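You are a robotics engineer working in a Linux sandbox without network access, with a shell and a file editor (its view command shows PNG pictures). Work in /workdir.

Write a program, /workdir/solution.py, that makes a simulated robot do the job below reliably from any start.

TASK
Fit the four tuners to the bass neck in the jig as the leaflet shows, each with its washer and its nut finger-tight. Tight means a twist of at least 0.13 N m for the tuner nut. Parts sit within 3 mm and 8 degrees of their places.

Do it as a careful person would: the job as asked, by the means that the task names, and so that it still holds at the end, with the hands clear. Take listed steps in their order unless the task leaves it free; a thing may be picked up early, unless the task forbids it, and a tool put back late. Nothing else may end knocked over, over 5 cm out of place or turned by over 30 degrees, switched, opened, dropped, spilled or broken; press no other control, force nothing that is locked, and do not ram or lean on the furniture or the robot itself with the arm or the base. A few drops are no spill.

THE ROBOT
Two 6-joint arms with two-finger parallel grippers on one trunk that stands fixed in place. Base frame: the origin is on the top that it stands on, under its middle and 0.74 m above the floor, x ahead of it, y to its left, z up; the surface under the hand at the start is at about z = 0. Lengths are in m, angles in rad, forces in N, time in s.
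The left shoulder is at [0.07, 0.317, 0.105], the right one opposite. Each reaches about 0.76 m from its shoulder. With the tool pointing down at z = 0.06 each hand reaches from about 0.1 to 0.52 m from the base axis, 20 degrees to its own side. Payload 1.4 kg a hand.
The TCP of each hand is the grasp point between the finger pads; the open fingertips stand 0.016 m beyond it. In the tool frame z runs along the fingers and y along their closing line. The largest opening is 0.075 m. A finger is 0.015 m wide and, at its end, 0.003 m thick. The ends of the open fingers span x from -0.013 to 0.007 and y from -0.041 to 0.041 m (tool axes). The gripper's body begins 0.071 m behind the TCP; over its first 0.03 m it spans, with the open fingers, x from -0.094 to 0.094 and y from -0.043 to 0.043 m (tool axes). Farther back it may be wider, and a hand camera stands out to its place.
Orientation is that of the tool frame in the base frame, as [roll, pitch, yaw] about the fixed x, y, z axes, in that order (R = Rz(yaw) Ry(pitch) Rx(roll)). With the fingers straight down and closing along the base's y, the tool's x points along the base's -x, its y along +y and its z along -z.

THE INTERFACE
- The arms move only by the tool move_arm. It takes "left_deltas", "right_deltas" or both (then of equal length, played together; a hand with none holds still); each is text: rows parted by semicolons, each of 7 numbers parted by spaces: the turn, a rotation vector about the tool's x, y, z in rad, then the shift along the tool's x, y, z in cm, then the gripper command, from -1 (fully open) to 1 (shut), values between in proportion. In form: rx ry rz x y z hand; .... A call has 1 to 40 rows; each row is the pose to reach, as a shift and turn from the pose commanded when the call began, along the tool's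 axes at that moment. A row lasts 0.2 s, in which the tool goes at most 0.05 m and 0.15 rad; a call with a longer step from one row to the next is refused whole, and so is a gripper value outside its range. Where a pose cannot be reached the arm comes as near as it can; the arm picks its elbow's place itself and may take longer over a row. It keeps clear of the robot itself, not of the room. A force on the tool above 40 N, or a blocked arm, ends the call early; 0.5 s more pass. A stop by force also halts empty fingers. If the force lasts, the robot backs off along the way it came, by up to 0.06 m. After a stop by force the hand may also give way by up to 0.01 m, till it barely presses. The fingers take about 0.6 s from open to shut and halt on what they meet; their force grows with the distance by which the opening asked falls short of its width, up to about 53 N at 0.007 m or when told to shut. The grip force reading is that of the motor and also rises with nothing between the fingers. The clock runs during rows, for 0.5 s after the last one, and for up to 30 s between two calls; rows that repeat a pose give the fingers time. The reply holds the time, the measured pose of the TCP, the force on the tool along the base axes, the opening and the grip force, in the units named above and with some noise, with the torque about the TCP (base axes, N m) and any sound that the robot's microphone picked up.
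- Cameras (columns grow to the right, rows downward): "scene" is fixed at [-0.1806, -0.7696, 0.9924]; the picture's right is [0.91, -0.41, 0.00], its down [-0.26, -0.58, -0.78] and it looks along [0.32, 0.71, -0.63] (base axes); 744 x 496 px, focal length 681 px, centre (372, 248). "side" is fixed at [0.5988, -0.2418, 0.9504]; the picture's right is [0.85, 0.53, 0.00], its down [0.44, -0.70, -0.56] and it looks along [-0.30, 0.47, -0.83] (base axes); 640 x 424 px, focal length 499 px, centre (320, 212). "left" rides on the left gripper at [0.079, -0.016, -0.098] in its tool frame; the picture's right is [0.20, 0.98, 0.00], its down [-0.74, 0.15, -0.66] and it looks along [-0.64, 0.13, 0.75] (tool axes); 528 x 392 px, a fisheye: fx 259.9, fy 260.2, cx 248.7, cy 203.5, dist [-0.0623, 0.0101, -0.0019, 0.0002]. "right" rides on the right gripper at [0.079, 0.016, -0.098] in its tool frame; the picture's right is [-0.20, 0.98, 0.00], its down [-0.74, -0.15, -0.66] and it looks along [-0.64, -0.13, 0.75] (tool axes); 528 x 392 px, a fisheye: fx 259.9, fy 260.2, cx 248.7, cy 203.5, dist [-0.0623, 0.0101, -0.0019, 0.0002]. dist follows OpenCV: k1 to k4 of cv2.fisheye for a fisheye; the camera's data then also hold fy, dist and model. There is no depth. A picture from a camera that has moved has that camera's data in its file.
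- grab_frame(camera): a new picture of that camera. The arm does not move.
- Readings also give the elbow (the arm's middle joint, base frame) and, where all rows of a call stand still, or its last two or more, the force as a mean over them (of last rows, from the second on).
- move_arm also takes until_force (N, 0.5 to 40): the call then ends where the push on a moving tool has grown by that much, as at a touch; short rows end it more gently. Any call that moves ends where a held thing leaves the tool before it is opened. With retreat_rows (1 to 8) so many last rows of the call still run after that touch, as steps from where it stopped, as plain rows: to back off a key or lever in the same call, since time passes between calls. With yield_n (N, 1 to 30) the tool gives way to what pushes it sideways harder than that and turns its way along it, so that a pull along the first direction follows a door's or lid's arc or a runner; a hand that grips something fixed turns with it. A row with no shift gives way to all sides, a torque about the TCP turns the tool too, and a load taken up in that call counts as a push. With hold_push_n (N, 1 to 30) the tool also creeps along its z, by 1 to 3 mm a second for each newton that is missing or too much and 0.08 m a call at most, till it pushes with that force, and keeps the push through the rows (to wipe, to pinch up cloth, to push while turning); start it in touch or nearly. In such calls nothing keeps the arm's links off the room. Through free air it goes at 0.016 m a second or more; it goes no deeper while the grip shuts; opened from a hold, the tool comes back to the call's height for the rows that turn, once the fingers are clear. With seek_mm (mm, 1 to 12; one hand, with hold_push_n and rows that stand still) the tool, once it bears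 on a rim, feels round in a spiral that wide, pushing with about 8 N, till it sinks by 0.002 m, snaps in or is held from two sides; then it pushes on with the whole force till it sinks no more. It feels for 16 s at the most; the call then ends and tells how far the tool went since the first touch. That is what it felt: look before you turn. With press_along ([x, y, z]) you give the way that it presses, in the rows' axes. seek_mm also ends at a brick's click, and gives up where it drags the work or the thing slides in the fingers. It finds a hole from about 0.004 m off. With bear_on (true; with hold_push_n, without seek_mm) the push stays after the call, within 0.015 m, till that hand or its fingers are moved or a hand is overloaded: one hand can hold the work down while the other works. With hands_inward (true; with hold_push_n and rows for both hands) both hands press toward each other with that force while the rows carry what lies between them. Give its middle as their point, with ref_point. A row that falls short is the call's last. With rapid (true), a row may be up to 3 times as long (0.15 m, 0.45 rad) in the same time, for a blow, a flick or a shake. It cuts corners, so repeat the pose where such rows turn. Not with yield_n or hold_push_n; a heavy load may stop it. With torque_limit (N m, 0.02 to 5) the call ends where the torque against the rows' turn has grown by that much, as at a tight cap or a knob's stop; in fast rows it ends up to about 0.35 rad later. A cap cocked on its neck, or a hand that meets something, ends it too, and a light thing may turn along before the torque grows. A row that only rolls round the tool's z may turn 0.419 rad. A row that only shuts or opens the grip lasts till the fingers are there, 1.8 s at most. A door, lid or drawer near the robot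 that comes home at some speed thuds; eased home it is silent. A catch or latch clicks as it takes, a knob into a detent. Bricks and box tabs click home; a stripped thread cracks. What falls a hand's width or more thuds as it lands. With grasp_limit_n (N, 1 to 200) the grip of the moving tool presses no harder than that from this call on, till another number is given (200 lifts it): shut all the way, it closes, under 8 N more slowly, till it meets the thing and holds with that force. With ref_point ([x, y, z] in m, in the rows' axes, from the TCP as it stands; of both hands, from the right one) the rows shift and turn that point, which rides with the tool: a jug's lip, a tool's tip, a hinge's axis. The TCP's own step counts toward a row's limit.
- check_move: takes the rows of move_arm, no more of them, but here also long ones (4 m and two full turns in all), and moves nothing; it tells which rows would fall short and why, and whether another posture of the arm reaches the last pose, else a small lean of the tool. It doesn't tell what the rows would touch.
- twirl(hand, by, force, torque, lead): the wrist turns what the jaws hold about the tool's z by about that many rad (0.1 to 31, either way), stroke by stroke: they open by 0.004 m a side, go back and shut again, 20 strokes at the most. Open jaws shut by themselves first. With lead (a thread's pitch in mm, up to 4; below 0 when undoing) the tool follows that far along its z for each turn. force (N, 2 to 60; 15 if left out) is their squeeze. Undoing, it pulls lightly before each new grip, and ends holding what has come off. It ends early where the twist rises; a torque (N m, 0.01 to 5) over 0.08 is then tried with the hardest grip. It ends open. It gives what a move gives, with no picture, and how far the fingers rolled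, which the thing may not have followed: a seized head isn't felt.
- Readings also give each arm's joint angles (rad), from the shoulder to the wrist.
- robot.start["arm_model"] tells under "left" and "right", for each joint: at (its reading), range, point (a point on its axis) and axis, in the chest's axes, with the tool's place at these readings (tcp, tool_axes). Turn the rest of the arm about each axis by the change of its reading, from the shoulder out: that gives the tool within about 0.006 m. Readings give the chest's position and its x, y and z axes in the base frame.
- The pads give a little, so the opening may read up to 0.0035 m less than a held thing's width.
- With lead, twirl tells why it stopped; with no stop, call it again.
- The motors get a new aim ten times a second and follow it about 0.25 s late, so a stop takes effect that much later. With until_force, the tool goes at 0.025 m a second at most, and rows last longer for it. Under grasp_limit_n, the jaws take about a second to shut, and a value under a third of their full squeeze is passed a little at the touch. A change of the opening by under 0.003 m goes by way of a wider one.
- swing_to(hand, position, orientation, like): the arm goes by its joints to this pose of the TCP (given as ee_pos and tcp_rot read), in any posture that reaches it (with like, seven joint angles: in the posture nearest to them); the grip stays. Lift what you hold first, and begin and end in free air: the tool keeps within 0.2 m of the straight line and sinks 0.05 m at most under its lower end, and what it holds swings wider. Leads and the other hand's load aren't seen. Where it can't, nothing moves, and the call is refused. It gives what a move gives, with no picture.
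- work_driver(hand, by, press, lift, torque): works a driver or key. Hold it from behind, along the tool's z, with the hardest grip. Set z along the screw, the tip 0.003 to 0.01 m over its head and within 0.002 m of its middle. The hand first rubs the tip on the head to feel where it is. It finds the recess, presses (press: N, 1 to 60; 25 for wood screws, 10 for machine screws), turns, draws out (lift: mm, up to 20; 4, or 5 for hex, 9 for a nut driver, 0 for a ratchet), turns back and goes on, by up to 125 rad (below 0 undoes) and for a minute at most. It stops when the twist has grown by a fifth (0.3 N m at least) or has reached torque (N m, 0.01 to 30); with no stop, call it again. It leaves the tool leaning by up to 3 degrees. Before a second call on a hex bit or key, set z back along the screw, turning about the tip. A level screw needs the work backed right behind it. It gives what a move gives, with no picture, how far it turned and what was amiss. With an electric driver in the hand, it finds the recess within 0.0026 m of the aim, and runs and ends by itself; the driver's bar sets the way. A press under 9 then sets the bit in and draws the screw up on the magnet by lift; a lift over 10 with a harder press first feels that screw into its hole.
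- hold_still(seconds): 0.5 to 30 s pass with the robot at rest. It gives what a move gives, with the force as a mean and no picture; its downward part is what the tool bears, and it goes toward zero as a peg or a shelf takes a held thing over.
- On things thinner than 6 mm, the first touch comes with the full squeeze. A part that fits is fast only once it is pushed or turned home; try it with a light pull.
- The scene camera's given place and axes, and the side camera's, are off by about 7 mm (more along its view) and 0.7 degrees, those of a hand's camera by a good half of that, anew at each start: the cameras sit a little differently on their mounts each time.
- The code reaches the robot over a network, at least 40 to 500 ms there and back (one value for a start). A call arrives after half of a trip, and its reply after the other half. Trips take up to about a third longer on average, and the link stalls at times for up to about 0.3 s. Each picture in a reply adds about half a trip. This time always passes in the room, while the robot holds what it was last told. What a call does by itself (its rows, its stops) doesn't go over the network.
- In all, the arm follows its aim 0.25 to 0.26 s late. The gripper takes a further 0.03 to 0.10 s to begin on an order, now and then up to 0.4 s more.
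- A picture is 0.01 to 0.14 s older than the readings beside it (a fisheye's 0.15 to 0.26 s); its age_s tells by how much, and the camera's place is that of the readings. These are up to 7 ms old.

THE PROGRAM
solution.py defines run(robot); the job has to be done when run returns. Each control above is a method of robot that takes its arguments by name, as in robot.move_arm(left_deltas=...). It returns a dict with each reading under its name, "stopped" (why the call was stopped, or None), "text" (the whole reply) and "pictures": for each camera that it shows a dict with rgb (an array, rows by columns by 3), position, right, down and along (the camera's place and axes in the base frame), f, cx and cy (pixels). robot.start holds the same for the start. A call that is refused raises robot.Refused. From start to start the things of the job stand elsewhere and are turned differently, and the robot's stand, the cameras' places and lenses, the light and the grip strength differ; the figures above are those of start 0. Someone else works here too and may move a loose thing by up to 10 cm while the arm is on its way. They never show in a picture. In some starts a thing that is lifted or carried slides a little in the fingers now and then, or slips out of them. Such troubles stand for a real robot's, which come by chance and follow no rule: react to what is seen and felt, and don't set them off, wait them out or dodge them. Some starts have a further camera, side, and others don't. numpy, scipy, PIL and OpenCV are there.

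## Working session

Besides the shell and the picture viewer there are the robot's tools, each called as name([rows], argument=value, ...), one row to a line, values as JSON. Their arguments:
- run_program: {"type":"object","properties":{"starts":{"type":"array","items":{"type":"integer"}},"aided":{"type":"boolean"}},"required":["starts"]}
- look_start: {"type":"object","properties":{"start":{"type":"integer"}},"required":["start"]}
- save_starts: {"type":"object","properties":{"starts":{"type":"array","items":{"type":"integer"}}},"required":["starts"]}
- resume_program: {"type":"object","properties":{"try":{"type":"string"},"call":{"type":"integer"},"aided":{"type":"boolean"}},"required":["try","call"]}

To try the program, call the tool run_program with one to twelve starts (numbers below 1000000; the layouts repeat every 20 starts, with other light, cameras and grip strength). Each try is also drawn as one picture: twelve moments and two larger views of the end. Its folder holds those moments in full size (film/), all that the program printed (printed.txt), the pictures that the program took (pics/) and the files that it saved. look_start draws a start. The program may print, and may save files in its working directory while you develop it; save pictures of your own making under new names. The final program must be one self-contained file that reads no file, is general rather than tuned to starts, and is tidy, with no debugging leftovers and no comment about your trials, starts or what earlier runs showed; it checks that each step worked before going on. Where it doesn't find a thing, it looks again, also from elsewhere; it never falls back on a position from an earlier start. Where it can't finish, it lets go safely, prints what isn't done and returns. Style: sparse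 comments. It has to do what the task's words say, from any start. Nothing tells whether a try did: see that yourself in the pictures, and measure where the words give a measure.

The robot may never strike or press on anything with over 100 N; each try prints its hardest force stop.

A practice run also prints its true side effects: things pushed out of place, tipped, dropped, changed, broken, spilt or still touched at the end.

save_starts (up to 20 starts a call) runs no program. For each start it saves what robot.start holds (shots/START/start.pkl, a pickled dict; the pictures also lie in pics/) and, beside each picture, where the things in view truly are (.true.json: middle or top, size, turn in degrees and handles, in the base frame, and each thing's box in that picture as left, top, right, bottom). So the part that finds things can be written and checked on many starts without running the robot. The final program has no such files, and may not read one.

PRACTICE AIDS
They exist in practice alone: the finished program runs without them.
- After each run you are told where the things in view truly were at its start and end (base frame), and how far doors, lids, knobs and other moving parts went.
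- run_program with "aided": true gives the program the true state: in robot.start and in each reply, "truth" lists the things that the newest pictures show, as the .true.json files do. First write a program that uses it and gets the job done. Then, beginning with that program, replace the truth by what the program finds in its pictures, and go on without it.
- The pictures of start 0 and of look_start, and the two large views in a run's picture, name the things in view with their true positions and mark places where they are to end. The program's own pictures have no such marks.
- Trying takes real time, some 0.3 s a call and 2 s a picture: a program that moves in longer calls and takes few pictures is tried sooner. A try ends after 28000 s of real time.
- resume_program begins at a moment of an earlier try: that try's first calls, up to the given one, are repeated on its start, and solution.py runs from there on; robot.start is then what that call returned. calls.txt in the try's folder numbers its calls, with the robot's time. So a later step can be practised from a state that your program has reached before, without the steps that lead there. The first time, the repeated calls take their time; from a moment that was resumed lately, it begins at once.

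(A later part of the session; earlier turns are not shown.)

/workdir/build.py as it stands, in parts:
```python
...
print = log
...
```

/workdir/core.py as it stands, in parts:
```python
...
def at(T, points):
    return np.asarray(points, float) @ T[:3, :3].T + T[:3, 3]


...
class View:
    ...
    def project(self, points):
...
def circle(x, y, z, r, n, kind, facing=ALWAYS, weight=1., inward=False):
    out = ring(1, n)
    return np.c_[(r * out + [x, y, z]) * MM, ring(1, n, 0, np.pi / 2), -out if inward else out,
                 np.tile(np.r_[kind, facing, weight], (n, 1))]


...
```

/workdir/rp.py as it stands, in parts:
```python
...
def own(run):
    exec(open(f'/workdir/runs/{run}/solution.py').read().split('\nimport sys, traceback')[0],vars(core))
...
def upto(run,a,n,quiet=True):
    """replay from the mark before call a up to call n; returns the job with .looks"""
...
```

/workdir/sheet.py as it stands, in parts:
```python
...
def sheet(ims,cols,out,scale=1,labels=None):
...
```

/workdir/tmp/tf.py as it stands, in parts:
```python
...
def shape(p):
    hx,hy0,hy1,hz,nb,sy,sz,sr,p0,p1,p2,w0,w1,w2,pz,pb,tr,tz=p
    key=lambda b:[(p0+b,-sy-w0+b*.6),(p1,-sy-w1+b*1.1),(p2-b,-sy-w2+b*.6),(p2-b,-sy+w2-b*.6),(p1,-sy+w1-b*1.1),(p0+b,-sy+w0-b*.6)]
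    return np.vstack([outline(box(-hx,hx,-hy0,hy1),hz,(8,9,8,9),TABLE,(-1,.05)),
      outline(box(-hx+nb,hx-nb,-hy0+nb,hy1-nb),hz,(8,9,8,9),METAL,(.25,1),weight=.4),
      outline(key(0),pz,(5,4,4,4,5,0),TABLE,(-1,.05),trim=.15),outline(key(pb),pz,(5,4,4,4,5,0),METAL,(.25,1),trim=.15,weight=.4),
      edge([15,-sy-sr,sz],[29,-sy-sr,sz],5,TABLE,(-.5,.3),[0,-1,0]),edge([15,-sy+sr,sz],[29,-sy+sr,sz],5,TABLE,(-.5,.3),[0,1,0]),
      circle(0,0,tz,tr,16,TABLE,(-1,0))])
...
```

```bash
cd /workdir; cat src/d_arm.py; sed -n 1,280p src/b_view.py
```

```text
# ---------------------------------------------------------------- moving an arm

FRICTION = np.array([5, 10, 8, 6, 5, 6.5]) * MM
STIFFNESS = np.array([80, 80, 80, 30, 30, 30.])
DROOP = np.array([0, 2, 1.5, 0, 0, 0]) * MM
SHAKE = np.array([5, 10, -10, 9, 3, 8]) * MM
OPEN, SPARE, TIP, CAMERA = .075, .012, np.array([0, 0, .016]), (.079, 0, -.098)


class Stopped(Trouble):
    """The robot ended a move early."""


def paced(side, way, pace):
    """Rows of joint aims along the waypoints, easing in and out."""
    dense = np.vstack([np.linspace(a, b, 8, endpoint=False) for a, b in zip(way, way[1:])] + [way[-1]])
    poses = [forward(side, q) for q in dense]
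    steps = np.array([gap(B, A) for A, B in zip(poses, poses[1:])])
    clock = np.r_[0, np.cumsum(np.maximum(norm(steps[:, :3]) / .04, norm(steps[:, 3:]) / .13) + 1e-9)] / pace
    n = int(clock[-1]) + 3
    speed = np.minimum(np.minimum(np.arange(1, n + 1), np.arange(n, 0, -1)), 2.5)
    times = np.cumsum(speed) / speed.sum() * clock[-1]
    return list(np.array([np.interp(times, clock, joint) for joint in dense.T]).T)


class Arm:
    def __init__(self, job, name):
        self.job, self.name = job, name
        self.side = 1 if name == 'right' else -1
        self.slots = slice(0, 30) if name == 'right' else slice(30, 60)
        self.q = None
        self.note(job.robot.start)
        self.aim, self.opening, self.home = self.q.copy(), OPEN, self.reading[:3, 3] - root(self.side)
        self.offsets, self.adrift = [], False
        self.carry(None)

    def carry(self, part, hold=None):
        self.part, self.hold, self.droop = part, hold, DROOP

    def note(self, reply):
        self.reading = frame(reply[self.name + '_ee_pos'],
                             Rotation.from_euler('xyz', reply[self.name + '_tcp_rot']).as_rotvec())
        q, self.q = self.q, backward(self.side, self.reading)
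        if q is not None:
            self.job.estimate.moved(self, np.maximum(abs(self.q - q) - .002, 0))
        self.width = reply[self.name + '_width']
        self.force = np.array(reply.get(self.name + '_mean force', reply[self.name + '_force']))  # log
        self.twist = reply[self.name + '_torque'][2]

    def frames(self, error):
        tool = true_tool(self.side, self.q, self.aim - self.q, error)
        return tool, tool @ camera_mount(self.side) @ frame(error[:3], error[3:6])

    @property
    def tool(self):
        return self.frames(self.job.estimate.x[self.slots])[0]

    @property
    def foot(self):
        return root(self.side) + self.job.estimate.x[self.slots][BASE][:3]

    def reach(self, points):
        return norm((points - self.foot)[..., :2])

    def joints(self, T):
        """The joint readings at which the tool truly stands at T."""
        aim = T
        for _ in range(3):
            true = true_tool(self.side, backward(self.side, aim), np.zeros(6), self.job.estimate.x[self.slots])
            aim = nudged(aim, gap(T, true))
        return backward(self.side, aim)

    def leaned(self, T, margin=.05):
        """T, leaned outward as far as the wrist needs."""
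        out = T[:3, 3] - self.foot
        axis = np.array([out[1], -out[0], 0]) / norm(out[:2])
        for lean in np.arange(0, 1, .04):
            leaning = nudged(T, np.r_[0, 0, 0, axis * lean])
            if room(self.joints(leaning)) > margin:
                return leaning
        raise Trouble('a place is out of reach')

    def outward(self, p):
        return np.arctan2(*(p - self.foot)[1::-1])

    def aim_for(self, q, push=0):
        """The aim at which the joints rest at q while the tool bears its load and pushes with this force."""
        T, force = forward(self.side, q), push + UP * (self.part.kind.weight if self.part else 0)
        rates = np.array([forward(self.side, q + step)[:3, 3] - T[:3, 3] for step in np.eye(6) * 1e-6]) * 1e6
        return q - self.droop + rates @ force / STIFFNESS

    def play(self, path, **options):
        for first in range(0, len(path), 40):
            rows, base = path[first:first + 40], inv(forward(self.side, self.aim))
            steps = [gap(base @ forward(self.side, q), np.eye(4)) for q in rows]
            text = ';'.join(' '.join(f'{x:.5f}' for x in (*s[3:], *100 * s[:3], 1 - 2 * self.opening / OPEN))
                            for s in steps)
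            reply = self.job.call('move_arm', **{self.name + '_deltas': text}, **options)
            self.aim = rows[-1]
            if reply['stopped'] or 'out of reach' in reply['text']:
                for arm in self.job.arms:
                    arm.aim, arm.adrift = arm.q.copy(), True
                log([line[:150] for line in reply['text'].split('\n') if 'reach' in line], self.force)
                raise Stopped(f"the {self.name} arm stopped: {reply['stopped'] or 'out of reach'}")
        return reply

    def anchor(self):
        """Sets the robot's own aim anew, which an early stop has left uncertain."""
        if self.adrift:
            T, self.adrift, self.droop = forward(self.side, self.aim), False, DROOP
            self.job.call('swing_to', hand=self.name, position=T[:3, 3].tolist(), like=np.insert(self.q, 2, 0).tolist(),
                          orientation=Rotation.from_matrix(T[:3, :3]).as_euler('xyz').tolist())

    def grip(self, opening):
        self.opening = opening
        self.play([self.aim])

    def follow(self, *legs, pace=1., push=0, **options):
        """Goes through the poses of each leg; the aims lead the joints by their friction."""
        q, path = self.q, [self.aim]
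        for poses in legs:
            way = [q] + [self.joints(T) for T in poses]
            if min(map(room, way[1:])) < min(room(q), 0) - .02:
                raise Trouble('a place is out of reach')
            if abs(way[-1] - q).max() > .002 or np.any(push):
                aims = [self.aim_for(b, push) + FRICTION * np.tanh((b - a) / .004) for a, b in zip(way, way[1:])]
                path += paced(self.side, path[-1:] + aims, pace)
            q = way[-1]
        self.play(path[1:] + path[-1:], **options)

    def straight(self, T, start=None):
        start = self.tool if start is None else start
        twist = gap(T, start)
        n = int(max(norm(twist[:3]) / .015, norm(twist[3:]) / .05)) + 1
        return [nudged(start, twist * (i + 1) / n) for i in range(n)]

    def line(self, T, pace=.4, push=0):
        self.follow(self.straight(T), pace=pace, push=push)

    def miss(self, T, point=TIP):
        return at(self.tool, point) - at(T, point)

    def shake(self, aim, size=1., rows=12):
        """A fading tremble about an aim, which frees the joints from their friction."""
        tremble = [aim + SHAKE * size * s * (-1) ** i for i, s in enumerate(np.linspace(2, .3, rows))]
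        self.play(paced(self.side, [self.aim, aim], .4)[1:-1] + tremble + [aim] * 2)

    def settle(self, T, within=.001, point=TIP, tries=3):
        for _ in range(tries):
            goal = self.joints(T)
            self.shake(self.aim_for(goal))
            self.droop = self.droop + .4 * np.clip(self.q - goal, -.01, .01)
            log(' settle', self.miss(T, point) / MM, self.droop / MM)
            if norm(self.miss(T, point) * [1, 1, .6]) < within:
                return
        self.adrift |= norm(self.miss(T, point)) > .003

    def take(self, picture):
        view = View(picture)
        seen = view.T @ inv(camera_mount(self.side))
        self.offsets.append(self.reading[:3, 3] - seen[:3, 3])
        self.q = backward(self.side, frame(np.median(self.offsets, 0)) @ seen)
        view.T = self.frames(self.job.estimate.x[self.slots])[1]
        return view

    @property
    def holds(self):
        return self.part is not None and self.width > .45 * self.part.kind.width

    def hull(self, T):
        """The outermost points of the hand, its camera and the wrist."""
        wrist = at(T, -TCP)
        corners = at(T, [(-.094, -.043, -.071), (-.094, .043, -.071), (0, -.06, -.07), (0, .06, -.07), (.11, 0, -.09)])
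        return np.r_[corners, at(flat(*wrist, self.outward(wrist)), [(.085, -.03, 0), (.085, .03, 0)])]

    def cramped(self, T):
        """Whether the hand would come too near the arm's own foot or the trunk."""
        camera, trunk = at(T, CAMERA), (self.job.right.foot + self.job.left.foot) / 2 - (.06, 0, 0)
        return (self.reach(at(T, -TCP)) < .148 or (self.reach(camera) < .095 and camera[2] < .2)
                or (T[2, 3] < .08 and norm((self.hull(T) - trunk)[:, :2]).min() < .085))

    def solids(self):
        return [at(self.tool, solid) for solid in hand_solids(self.width)]
# ---------------------------------------------------------------- pictures

TABLE, BRIGHT, DARK, METAL, PALE = range(5)
FINE = .5  # the weight of repeating edges, which count only once the fit is close
ALWAYS, NEAR, FAR = (-1, 1), (.12, 1), (-1, -.03)


def ramp(x, a, b):
    return np.clip((x - a) / (b - a), 0, 1)


def sample(image, uv):
    flatter = uv.astype(np.float32).reshape(len(uv), -1, 2)
    out = cv2.remap(image, flatter[..., 0], flatter[..., 1], cv2.INTER_LINEAR)
    return out.reshape(uv.shape[:-1] + image.shape[2:])


class View:
    """A picture with its camera; colours are taken relative to the table's green."""

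    def __init__(self, picture):
        self.T = frame(picture['position'])
        self.T[:3, :3] = Rotation.from_matrix(np.c_[picture['right'], picture['down'], picture['along']]).as_matrix()
        self.focal = np.array([picture['f'], picture.get('fy', picture['f'])])
        self.centre = np.array([picture['cx'], picture['cy']])
        self.dist = picture.get('dist') if picture.get('model') == 'fisheye' else None
        rgb = cv2.GaussianBlur(picture['rgb'].astype(np.float32), (0, 0), .7)
        log = np.log(rgb + 4)
        green = (log[..., 1] - log[..., 0] > .12) & (log[..., 1] - log[..., 2] > .05) & (rgb[..., 1] > 35)
        log -= np.median(log[green], 0) if green.sum() > 500 else np.log([105, 130, 100])
        self.light, self.red, self.blue = log.mean(2), log[..., 0] - log[..., 1], log[..., 2] - log[..., 1]
        self.table = ramp(self.red, .2, .08) * ramp(self.light, -1.5, -1.1)
        self.wood = ramp(self.blue, -.02, -.1) * ramp(self.red, .1, .25)
        self.grey = ramp(self.red, .05, .22) * ramp(self.red, .62, .48) * ramp(self.blue, -.12, .04)
        self.metal = self.grey * ramp(self.light, -.9, -.5)
        self.brown = self.wood * ramp(self.red, .48, .56) * ramp(self.light, .1, -.1)
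        self.pale = self.wood * ramp(self.red, .58, .5) * ramp(self.light, -.5, -.2)
        self.rose = ramp(self.red, .4, .5) * ramp(self.blue, -.14, -.06)
        self.layers = np.dstack([rgb, self.light]), np.dstack([self.red, self.metal, self.pale])
        self.clear = np.ones(self.light.shape, np.uint8)
        if self.dist is not None:
            self.clear = cv2.circle(0 * self.clear, tuple(map(int, self.centre)), int(1.03 * self.focal[0]), 1, -1)

    @property
    def eye(self):
        return self.T[:3, 3]

    def project(self, points):
        X = (points - self.eye) @ self.T[:3, :3]
        if self.dist is None:
            return X[..., :2] / np.maximum(X[..., 2:], 1e-3) * self.focal + self.centre
        r = norm(X[..., :2]) + 1e-12
        t = np.minimum(np.arctan2(r, X[..., 2]), 1.6)
        scale = t * np.polyval([*self.dist[::-1], 1], t * t) / r
        return X[..., :2] * scale[..., None] * self.focal + self.centre

    def sees(self, points):
        return sample(self.clear, self.project(points)) > 0

    def hide(self, points, margin=2):
        """Marks the outline of a convex solid as being in the way."""
        pairs = (points[:, None] + points[None]).reshape(-1, 3) / 2
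        hull = cv2.convexHull(self.project(pairs).round().astype(np.int32))
        cv2.fillConvexPoly(self.clear, hull, 0)
        cv2.polylines(self.clear, [hull], True, 0, 2 * margin + 1)

    def shaded(self):
        """The view with metal as dark as it may be in the hand's shadow."""
        view = copy.copy(self)
        view.metal = self.grey * ramp(self.light, -1.7, -1.2)
        view.layers = self.layers[0], np.dstack([self.red, view.metal, self.pale])
        return view

    def without(self, solids):
        view = copy.copy(self)
        view.clear = self.clear.copy()
        for solid in solids:
            if (self.eye[2] - solid[:, 2]).min() > .01 or ((solid - self.eye) @ self.T[:3, 2]).min() > 0:
                view.hide(solid)
        return view

    def edges(self, shape, T, reach, masked=True):
        """Finds the shape's edges within `reach` pixels: points, normals, pixels (far off if none), weights."""
        X, along, out = at(T, shape[:, :3]), shape[:, 3:6] @ T[:3, :3].T, shape[:, 6:9] @ T[:3, :3].T
        ray = self.eye - X
        facing = (out * ray).sum(1) / norm(ray)
        uv = self.project(X)
        size = np.array(self.clear.shape[::-1])
        keep = ((facing >= shape[:, 10]) & (facing <= shape[:, 11]) & (norm(ray) < .42) & (ray[:, 2] > .3 * norm(ray))
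                & (uv > 4).all(1) & (uv < size - 5).all(1))
        if masked:
            keep &= sample(self.clear, uv) > 0
        if not keep.any():
            return X[:0], uv[:0], uv[:0], facing[:0]
        X, uv, kind = X[keep], uv[keep], shape[keep, 9:10]
        tangent = self.project(X + along[keep] * 1e-4) - uv
        tangent /= norm(tangent)[:, None] + 1e-12
        normal = tangent[:, ::-1] * [1, -1]
        normal *= np.sign(((self.project(X + out[keep] * 1e-4) - uv) * normal).sum(1))[:, None]
        s = np.arange(-reach - 2.5, reach + 2.51, .5)
        line = uv[:, None] + s[:, None] * normal[:, None]
        profile = np.dstack([sum(sample(layer, line + k * tangent[:, None]) for k in (-.8, 0, .8)) / 3
                             for layer in self.layers])
        step, s = profile[:, :-8] - profile[:, 8:], s[4:-4]
        likeness = np.clip(np.choose(kind.astype(int), [step[..., 4] / .25 * (profile[:, 8:, 4] < .12), step[..., 3] / .5,
                                                        -step[..., 3] / .5, step[..., 5] / .7, step[..., 6] / .7]), 0, 1)
        colour = step[..., :3] / (norm(step[..., :3])[..., None] + 1e-6)
        slope = np.maximum(((profile[:, 3:-5, :3] - profile[:, 5:-3, :3]) * colour).sum(2), 0)
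        peak = (slope[:, 1:-1] >= slope[:, :-2]) & (slope[:, 1:-1] > slope[:, 2:])
        merit = peak * (likeness * np.sqrt(slope) * np.exp(-.8 * (s / reach) ** 2))[:, 1:-1]
        i, j = np.arange(len(X)), merit.argmax(1) + 1
        a, b, c = slope[i, j - 1], slope[i, j], slope[i, j + 1]
        hit = uv + (s[j] + np.clip((a - c) / np.minimum(a - 2 * b + c, -1e-6), -1, 1) / 4)[:, None] * normal
        found = (merit.max(1) > 0) & (b > 3) & (likeness[i, j] > .35) & (sample(self.clear, hit) >= masked)
        return X, normal, np.where(found[:, None], hit, uv + 99 * normal), shape[keep, 12] * (.5 + likeness[i, j] / 2)

    def misses(self, X, normal, hit):
        """Pixels by which points miss their edges, and how that changes as the points move."""
        uv = self.project(X + np.r_[np.zeros((1, 3)), np.eye(3) * 1e-5][:, None])
        return ((uv[0] - hit) * normal).sum(1), ((uv[1:] - uv[0]) * normal).sum(2).T * 1e5

    def plan(self, layer, area, z, cell):
        """The layer as seen from above on the level z; rows run along x. Also where it is known."""
        x, y = np.meshgrid(np.arange(area[0], area[1], cell), np.arange(area[2], area[3], cell), indexing='ij')
        X = np.dstack([x, y, np.full_like(x, z)])
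        uv = self.project(X)
        known = (sample(self.clear, uv) > 0) & (self.eye[2] - z > .4 * norm(X - self.eye))
        return sample(layer.astype(np.float32), uv), known


def levers(X, slope, T):
    return np.c_[slope, np.cross(X - T[:3, 3], slope)]


def trust(miss, weight, reach):
    scale = max(.15 * reach, .4)
    return .3 * weight * (abs(miss) < 50) / (scale ** 2 + miss ** 2)


def share(miss, weight):
    """The share of the edge points that agree, and how many there are."""
    return weight @ (abs(miss) < 1) / max(weight.sum(), 1), weight.sum()


def fit(views, shape, T, spread, reaches=(6, 4, 3, 2, 2)):
    """Moves a shape onto its edges. Returns its pose and the share of edge points that agree."""
    start, prior = T, np.diag(1 / np.square(spread))
    for reach in reaches:
        A, b, good, seen = prior.copy(), prior @ gap(start, T), 0, 0
        for view in views:
            X, normal, hit, weight = view.edges(shape, T, reach)
            miss, slope = view.misses(X, normal, hit)
            J, w = levers(X, slope, T), trust(miss, weight, 1.5 * reach)
            A, b = A + J.T @ (J * w[:, None]), b - J.T @ (w * miss)
            good, seen = good + np.prod(share(miss, weight)), seen + weight.sum()
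        T = nudged(T, np.linalg.solve(A, b))
    return T, good / max(seen, 8)


def best(fits):
    return max(fits, key=lambda pair: pair[1])


# ---------------------------------------------------------------- shapes (mm)
# One row an edge point: place, tangent, outward way, kind, the facings that show it, weight.

def edge(a, b, n, kind, facing=ALWAYS, out=None, weight=1., trim=.1):
    a, b = np.array(a, float), np.array(b, float)
    t = (b - a) / norm(b - a)
    s = trim + (1 - 2 * trim) * (np.arange(n) + .5) / n
    rest = np.r_[t, (t[1], -t[0], 0) if out is None else out, kind, facing, weight]
    return np.c_[(a + s[:, None] * (b - a)) * MM, np.tile(rest, (n, 1))]


def outline(corners, z, counts, kind, facing=ALWAYS, **more):
    ends = zip(corners, np.roll(corners, -1, 0), np.broadcast_to(counts, len(corners)))
    return np.vstack([edge([*a, z], [*b, z], n, kind, facing, **more) for a, b, n in ends if n])


def circle(x, y, z, r, n, kind, facing=ALWAYS, weight=1., inward=False):
    out = ring(1, n)
    return np.c_[(r * out + [x, y, z]) * MM, ring(1, n, 0, np.pi / 2), -out if inward else out,
                 np.tile(np.r_[kind, facing, weight], (n, 1))]


def finger_shape(width):
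    w, rows = width / 2 / MM, []
    for s in (-1, 1):
        rows += [edge([6.5, s * (w + 3.25), 13], [6.4, s * (w + 6.1), -3], 10, DARK, out=[0, s, 0], trim=0),
                 edge([6.6, s * (w + 6.8), -10], [6.6, s * (w + 15.05), -30], 10, DARK, out=[0, s, 0], trim=0),
                 edge([-7, s * (w - .25), 13], [-37.5, s * (w + 1.5), -20], 14, DARK, out=[0, -s, 0], trim=0),
                 edge([6.05, s * (w + 1.2), 16], [6.05, s * (w + 1.8), 16], 3, DARK, out=[.7, 0, .7], weight=2)]
    return np.vstack(rows)


def hand_solids(width):
    w = width / 2 / MM
    tip = np.r_[prism(box(-4, 6.5, w, w + 3), 16, 16), prism(box(-26, 6.5, w, w + 6.5), -8, -8)]
    shank = np.r_[tip[8:], prism(box(-68, 7, w, w + 27), -71, -54)]
    return [s * [MM, k * MM, MM] for s in (tip, shank) for k in (-1, 1)] + [prism(box(-94, 25, -60, 60), -90, -71) * MM]


# The jig and the neck share their origin: the middle between the four posts, y toward the heel.
POCKET_FLOOR, HEAD_TOP, WASHER_SEAT = .012, .014, .015
JIG_HEAD, JIG_BAR, CRADLE = box(-48.1, 48.1, -73, 74.1), box(-20.1, 20.1, 74.1, 401), box(-42, 42, 399, 453)
HEAD = np.array([(-43.6, -60.4), (-37.6, -67.3), (-12.9, -74.2), (38.6, -51.5), (43.8, -42.6), (42.2, 58.4),
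                 (24.2, 81.2), (-24.2, 81.2), (-41.9, 52.5)])
BOARD = box(-37.9, 37.9, -80, 80)
HOLES = [(s * 24, v + s * 11) for v in (-29, 29) for s in (1, -1)]
PEGS = [(-19, v) for v in (-60, -20, 20, 60)]


def jig_shape():
    rows = [outline(JIG_HEAD, 16, (14, 22, 0, 22), TABLE, FAR, trim=.04),
            outline(JIG_HEAD, 0, (14, 22, 0, 22), TABLE, NEAR, trim=.04, weight=.3)]
    for s in (-1, 1):
        for z, bar, facing, weight in ((16, 9.2, FAR, 1), (0, 0, NEAR, .3)):
            rows += [edge([s * 24, 74.1, z], [s * 48.1, 74.1, z], 3, TABLE, facing, [0, 1, 0], weight),
                     edge([s * 20.1, 85, bar], [s * 20.1, 381, bar], 40, TABLE, facing, [s, 0, 0], weight, 0)]
        for v in (-29, 29):
            arrow = [(s * 38.2, v - s * 6.5), (s * 47.1, v), (s * 38.2, v + s * 6.5)]
            rows.append(outline(arrow, 16, (4, 4, 5), BRIGHT, trim=.15))
    return np.vstack(rows)


def neck_shape(holes):
    rows = [circle(x, y, 14, 7.5, 12, PALE, inward=True) for x, y in HOLES if holes]
    rows.append(outline(HEAD, 14, (0, 5, 10, 0, 16, 5, 0, 6, 16), PALE, FAR, trim=.12))
    rows.append(edge([-22, 453.5, 28], [22, 453.5, 28], 6, TABLE, FAR, [0, 1, 0]))
    frets = 101.2 + 534.3 * (1 - 2 ** (-np.arange(20) / 12))
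    for s in (-1, 1):
        rows.append(edge([s * 20.2, 101.2, 28], [s * 27.3, 453.5, 28], 45, TABLE, FAR, [s, 0, 0], trim=.02))
        rows += [edge([-20, v + s * 1.5, 28.5], [20, v + s * 1.5, 28.5], 4, BRIGHT, out=[0, s, 0], weight=FINE)
                 for v in frets[1:19]]
    rows += [circle(0, frets[k - 1:k + 1].mean(), 28, 2.75, 8, BRIGHT) for k in (3, 5, 7, 9, 15, 17)]
    return np.vstack(rows)


def board_shape():
    return np.r_[outline(BOARD, 7.7, (10, 20, 10, 20), TABLE, FAR, trim=.04),
                 outline(BOARD, 0, (10, 20, 10, 20), TABLE, NEAR, trim=.04, weight=.3)]


# Colour patches by which the large things are first found: layer, corners, weight.
LOOKS = {
    'jig': [('brown', JIG_HEAD, 1.5), ('brown', box(-18, 18, 75, 400), 1),
            ('table', box(-68, -52, -90, 90), 1), ('table', box(52, 68, -90, 90), 1),
            ('table', box(-50, 50, -93, -77), 2), ('table', box(-45, -24, 80, 390), .5),
            ('table', box(24, 45, 80, 390), .5)],
    'neck': [('pale', [(-15, -68), (15, -68), (42, -45), (42, 58), (20, 95), (-20, 95), (-42, 58), (-42, -45)], 1),
             ('rose', [(-19, 105), (19, 105), (26, 452), (-26, 452)], 1),
             ('table', box(-65, -48, -80, 70), .7), ('table', box(-30, 30, -92, -74), 1.5),
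             ('table', box(-50, -33, 95, 470), .5), ('table', box(-30, 30, 460, 480), 1.5)],
    'board': [('pale', box(-5, 37, -79, 79), 1), ('pale', box(-37, -5, -79, 79), .3),
              ('table', box(-54, -41, -90, 90), 1), ('table', box(41, 54, -90, 90), 1),
              ('table', box(-40, 40, -97, -84), 2), ('table', box(-40, 40, 84, 97), 2)]}
AREA = (.04, .64, -.42, .72)


def search(views, name, z, cell=.004):
    """The best place for a large thing's colour patches, and how well they fit there (1 at best)."""
    maps = {}
    for layer in {patch[0] for patch in LOOKS[name]}:
        plans = [view.plan(getattr(view, layer), AREA, z, cell) for view in views]
        maps[layer] = sum((2 * seen - 1) * known for seen, known in plans) / np.maximum(sum(k for _, k in plans), 1)
    found = []
    for yaw in np.arange(-30, 31, 2) * DEG:
        patches = [(layer, at(flat(0, 0, 0, yaw), prism(corners, 0, 0))[:, 1::-1] * MM / cell, weight)
                   for layer, corners, weight in LOOKS[name]]
        corners = np.vstack([patch[1] for patch in patches])
        low, high = np.floor(corners.min(0)).astype(int), np.ceil(corners.max(0)).astype(int)
        kernels = {layer: np.zeros((high - low + 1)[::-1], np.float32) for layer in maps}
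        for layer, corners, weight in patches:
            cv2.fillConvexPoly(kernels[layer], cv2.convexHull((corners - low).round().astype(np.int32)), weight)
        score = sum(cv2.filter2D(maps[layer].astype(np.float32), -1, kernels[layer], anchor=tuple(map(int, -low)),
                                 borderType=cv2.BORDER_CONSTANT) for layer in maps)
        score /= sum(kernel.sum() for kernel in kernels.values())
        i, j = np.unravel_index(score.argmax(), score.shape)
        found.append((flat(AREA[0] + i * cell, AREA[2] + j * cell, 0, yaw), score[i, j]))
    return best(found)
```

```bash
cd /workdir; export OMP_NUM_THREADS=1 OPENBLAS_NUM_THREADS=1; ls runs | tail -20; grep -v "look\|settle" runs/026_start3/log.txt | cut -c1-170 | tail -70; cat rp.py | head -80; cat tmp/crop.py tmp/lk.py
```

```text
024_start70
024_start79
025_start60
025_start61
025_start62
025_start63
025_start65
025_start66
025_start68
025_start69
025_start71
025_start72
025_start78
025_start84
026_start1
026_start2
026_start3
026_start5
026_start7
026_start8
[140 306] fetch tuner right 0.76 [212.3 149.8  -0. ] 0
[142 312]  confirm tuner 0.84 [2.4 0.3 0.  0.  0.  3.9]
[143 315]  down [-0.5  1.   2.9] [-0.5  1.1  0.4]
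[145 320]  grip tuner 12.8 [ 0.1  0.7 -0.8] [-0.  -0.4 -0.3]
[147 321]  hold 0.7 [ 1.  -0.2  0.1  0.1 -0.3  3.6] 12.8
[147 321]  carry [65, 67, 69, 60, 61, 63, 64, 65, 66, 66, 67, 67, 77, 99, 120, 119, 118, 124, 123, 121, 100, 77, 75]
[149 326]  hold 0.64 [0.7 1.  4.6 0.4 0.4 1.4] 12.8
[154 339]  home 1 -1 [ 0.4 -1.3 -0.4  0.1 -0.   0.1] [1.3 0.2 0.2]
[157 342] MARK seat_tuner
[157 342] shift Tuner left 0.3 [362.3 279.5   0. ] 0
[160 354]  confirm tuner 0.72 [ 0.   0.   0.   0.  -0.  -1.2]
[161 357]  down [0.  0.9 1.5] [-0.1  0.8  0.6]
[162 358]  grip tuner 12.6 [0.4 0.8 1.3] [1.1 0.3 2. ]
[164 359]  hold 0.77 [-0.3  0.5 -0.   1.6  1.7 -0.6] 12.6
[164 359]  to [170.  70.   0.]
[164 359]  carry [94, 94, 95, 95, 95, 75, 65, 65, 65, 65, 65, 65, 65, 65, 65, 65, 65, 65, 64, 64]
[166 364]  hold 0.82 [ 0.1  0.1  0.2  0.7 -0.3 -0.6] 12.6
[167 366]  put [-0.7 -0.6  1.8] [ 0.7 -0.5  1.6]
[170 372] fetch tuner right 0.06 [170.1  69.7   0. ] 0
[173 382]  confirm tuner 0.89 [-0.5  0.1  0.   0.  -0.   0.6]
[174 384]  down [-1.4  0.5  0.9] [-0.8 -1.  -0.2]
[175 385]  grip tuner 12.5 [-0.5  0.8  0.8] [0.2 0.7 2. ]
[177 387]  hold 0.96 [ 0.6 -0.4 -0.1 -0.6 -0.5 -0.5] 12.5
[177 387]  carry [52, 55, 57, 59, 60, 61, 62, 72, 72, 71, 69, 77, 85, 82]
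[179 390]  hold 0.87 [ 0.4 -0.1 -0.2 -1.2 -0.3  1.2] 12.5
[185 406]  home 3 1 [-0.3 -1.5  0.9 -0.2 -0.  -0.1] [1.7 1.8 3. ]
[188 410] MARK seat_tuner
[188 410] shift Tuner left 1.04 [353.1 413.6   0. ] 5
[191 423]  confirm tuner 0.88 [-0.6 -0.2  0.   0.  -0.   0.5]
[192 426]  down [ 0.8 -1.7  1.8] [ 0.6 -0.1  1.2]
[193 426]  grip tuner 12.9 [ 0.6 -1.2  1.6] [-0.4 -0.4  1.2]
[195 428]  hold 0.74 [ 1.1  0.2 -0.   0.2  0.1 -0.2] 12.9
[195 428]  to [160.  70.   0.]
[195 428]  carry [54, 54, 54, 54, 54, 75, 95, 95, 95, 95, 75, 65, 65, 65, 65, 65, 65, 64, 64, 64, 64, 64, 64, 64, 64]
[197 433]  hold 0.91 [-0.8  0.3  0.  -0.3 -0.7  1.9] 12.9
[198 435]  put [-0.2 -1.1  2.4] [ 0.1 -0.1  0.4]
[201 442] fetch tuner right 0.57 [159.8  68.6   0. ] 0
[204 453]  confirm tuner 0.79 [ 0.5 -0.2 -0.  -0.  -0.   2. ]
[205 456]  down [-1.3  0.5  0.4] [-0.9 -0.8  0.9]
[206 457]  grip tuner 12.5 [-1.5  1.1  0.4] [-0.   0.8  1.9]
[208 458]  hold 0.96 [ 0.6 -0.4  0.1  0.2  0.7  0.3] 12.5
[208 458]  carry [51, 53, 54, 56, 57, 59, 60, 60, 61, 72, 72, 72, 82, 102, 122, 122, 121, 120, 119, 118, 117, 116, 114, 92, 81]
[210 467]  hold 0.89 [-0.2 -0.2 -0.1 -0.2  0.7 -0.2] 12.5
[215 479]  home 0 -1 [ 0.1  0.2 -0.1  0.4  0.  -0.4] [-0.2  0.1 -0.1]
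[218 483] MARK seat_tuner
[218 483] shift Nut right 0.25 [283.7  23.1  -0. ] 0
[220 490]  confirm nut 0.85 [-0.4 -0.1  0.  -0.  -0.   2.2]
[221 492]  down [ 1.4 -1.8 -0.2] [0.7 0.1 1. ]
[223 497]  grip nut 17.7 [ 1.  -0.5  0.2] [-0.   0.  -0.1]
[225 499]  hold 0.62 [-0.7 -0.6  2.4 -0.   0.7  0.1] 17.7
[225 499]  to [170.  30.   0.]
[225 499]  carry [42, 42, 42, 42, 42, 42, 42, 42, 42, 32, 32, 42, 42]
[227 506]  put [0.8 0.5 0.3] [0.4 0.3 0.9]
[230 509] MARK tidy
[230 509] shift Nut right 0.34 [292.8 133.6  -0. ] 5
[232 517]  confirm nut 0.94 [-0.1 -0.3  0.   0.  -0.   1.8]
[233 519]  down [-0.  -1.4  0.3] [1.5 2.3 1.2]
[234 520]  grip nut 18.0 [ 0.2 -0.5  0. ] [2.1 3.6 1.5]
[236 522]  hold 0.82 [-0.4 -0.2 -0.2  0.8 -2.4 -0.4] 18.0
[236 522]  to [140.  80.   0.]
[236 522]  carry [48, 49, 50, 41, 41, 42, 42, 42, 42, 41, 41, 40, 49, 48]
[238 528]  put [0.6 0.9 2.6] [ 0.4 -0.1  0.6]
[242 535] MARK tidy
[246 541]  tuner 0 0.93 [-0.3  0.3 -0.   0.   0.  -1. ]
[246 541]  tuner 1 0.66 [ 0.8  1.   0.   0.  -0.   0.5]
[246 541]  tuner 2 0.95 [-0.   0.2 -0.   0.   0.   1.1]
[246 541]  tuner 3 0.88 [ 0.1  0.7 -0.  -0.  -0.  -1. ]
[247 544] MARK check_tuners
[247 544] STOPPED EARLY
[247 544] END
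"""dev only: replay a run offline with the current code; keeps every look"""
import core,tap,sys,os
from viz import *
np.set_printoptions(precision=1,suppress=True,linewidth=170,legacy='1.25')
def replay(run,fn=None,quiet=True):
    R=tap.Replay(run); src=f'/workdir/runs/{run}/from.txt'; b=tap.undump(open(src).read(),vars(core),R) if os.path.exists(src) else core.Job(R); core.mark=lambda j,w:j.call('hold_still',seconds=.5); b.looks=[]; look=b.look
    core.print=core.log=(lambda *a,**k:None) if quiet else (lambda *a,**k:print(f'[{R.n}]',*a))
    def keep(arm,*a,**k):
        T0=arm.tool; v=look(arm,*a,**k); v.arm=arm; v.tool=arm.tool; v.jump=gap(arm.tool,T0)*np.repeat([1000,57.3],3); v.n=R.n; v.x=b.estimate.x.copy(); v.rgb=np.clip(v.layers[0][...,:3],0,255).astype('u1')
        v.items=[(m.shape,b.estimate.pose(n)) for n,m in b.estimate.marks.items() if m.shape is not None]; v.parts=[copy.copy(p) for p in b.parts]; b.looks.append(v); return v
    b.look=keep
    try: (fn or (lambda b:b.work()))(b)
    except tap.End as e: print('end of log',e)
    return b

import re
def own(run):
    exec(open(f'/workdir/runs/{run}/solution.py').read().split('\nimport sys, traceback')[0],vars(core))
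def at_mark(run,n):
    """the job at the last MARK at or before call n, with a replay robot standing there"""
    marks=[(int(a),int(t)) for a,t in re.findall(r'^\[(\d+) (\d+)\] MARK',open(f'/workdir/runs/{run}/log.txt').read(),re.M) if int(a)<=n]
    R=tap.Replay(run)
    while R.n<marks[-1][0]:
        e=next(R._g)
        if not isinstance(e[2],str): R.n+=1; R.t=e[2].get('time_s',R.t)
    return tap.undump(f'/workdir/runs/{run}/ck_{R.t:.1f}.pkl',vars(core),R)
def upto(run,a,n,quiet=True):
    """replay from the mark before call a up to call n; returns the job with .looks"""
    try: b=at_mark(run,a); fn=b.work
    except IndexError: b=core.Job(tap.Replay(run)); fn=lambda:(b.wake(),b.work())
    R=b.robot; b.looks=[]; look=b.look; core.mark=lambda j,w:j.call('hold_still',seconds=.5)
    core.print=core.log=(lambda *a,**k:None) if quiet else (lambda *a,**k:print(f'[{R.n}]',*a))
    def keep(arm,*a,**k):
        v=look(arm,*a,**k); v.arm=arm; v.tool=arm.tool; v.n=R.n; v.rgb=np.clip(v.layers[0][...,:3],0,255).astype('u1')
        v.items=[(m.shape,b.estimate.pose(n)) for n,m in b.estimate.marks.items() if m.shape is not None]; v.parts=[copy.copy(p) for p in b.parts]; b.looks.append(v)
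        if R.n>=n: raise tap.End('done')
        return v
    b.look=keep
    try: fn()
    except tap.End as e: pass
    return b
"""crop.py run n,n,.. x y z : crops round a point"""
import sys; sys.path.insert(0,'/workdir')
from rp import *
run=sys.argv[1]; ns=[int(n) for n in sys.argv[2].split(',')]; p=np.array(sys.argv[3:6],float)*MM; own(run); b=upto(run,ns[0]-1,ns[-1]); ims=[]
for v in b.looks:
    if v.n>=ns[0] and (len(ns)==2 or v.n in ns) and v.sees(p[None])[0] and norm(v.eye-p)<.33:
        im=crop(cv2.resize(v.rgb[...,::-1],None,fx=5,fy=5,interpolation=cv2.INTER_CUBIC),v,p,5,36).copy(); cv2.putText(im,f'{v.n}',(4,24),0,.8,(0,255,255),2); ims.append(im)
sheet(ims,5,'v/a.png')
"""lk.py run:n ... : the looks at these calls with the model edges drawn"""
import sys; sys.path.insert(0,'/workdir')
from rp import *
ims=[]
for a in sys.argv[1:]:
    run,ns=a.split(':'); ns=[int(n) for n in ns.split(',')]; own(run); b=upto(run,ns[0]-1,ns[-1])
    for v in b.looks:
        if v.n in ns:
            m=v.without([s for p in v.parts for s in p.solids()]) if not os.environ.get('PARTS') else v
            im=draw(m,v.items+([(getattr(p.kind,'shape',None) if hasattr(p.kind,'shape') else p.kind.shapes[0],p.T) for p in v.parts] if os.environ.get('PARTS') else []),2); cv2.putText(im,f'{run[-3:]} {v.n}',(4,24),0,.8,(0,255,255),2); ims.append(im[:640,:1000])
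sheet(ims,2,'v/a.png')
```

```bash
cd /workdir; export OMP_NUM_THREADS=1 OPENBLAS_NUM_THREADS=1; cat > tmp/h1.py <<'E'
import sys; sys.path.insert(0,'/workdir')
from rp import *
run='026_start3'; own(run); b=upto(run,139,247)
ims=[]
for v in b.looks:
    if v.n in (142,147,149,244,246):
        im=cv2.resize(v.rgb[...,::-1],None,fx=2,fy=2,interpolation=cv2.INTER_CUBIC).copy()
        for p in v.parts:
            if p.kind is core.Tuner:
                for uv in v.project(at(p.T,p.kind.shape[:,:3])): cv2.circle(im,tuple((uv*2+.5).astype(int)),1,(0,0,255),-1)
        cv2.putText(im,f'{v.n}',(4,24),0,.8,(0,255,255),2); ims.append(im[60:700,100:900])
print([v.n for v in b.looks])
sheet(ims,2,'v/a.png')
E
python tmp/h1.py; grep -n "tuner" runs/026_start3/printed.txt | tail; ls runs/026_start3 | head -40
```

```text
[126, 130, 132, 142, 147, 149, 160, 164, 166, 173, 177, 179, 191, 195, 197, 204, 208, 210, 220, 225, 232, 236, 244, 246]
calls.txt
ck_116.3.pkl
ck_196.3.pkl
ck_216.2.pkl
ck_240.2.pkl
ck_256.9.pkl
ck_272.3.pkl
ck_306.4.pkl
ck_342.5.pkl
ck_409.6.pkl
ck_483.0.pkl
ck_509.1.pkl
ck_535.1.pkl
ck_544.3.pkl
film
film.png
log.txt
pics
printed.txt
solution.py
tap.pkl
```

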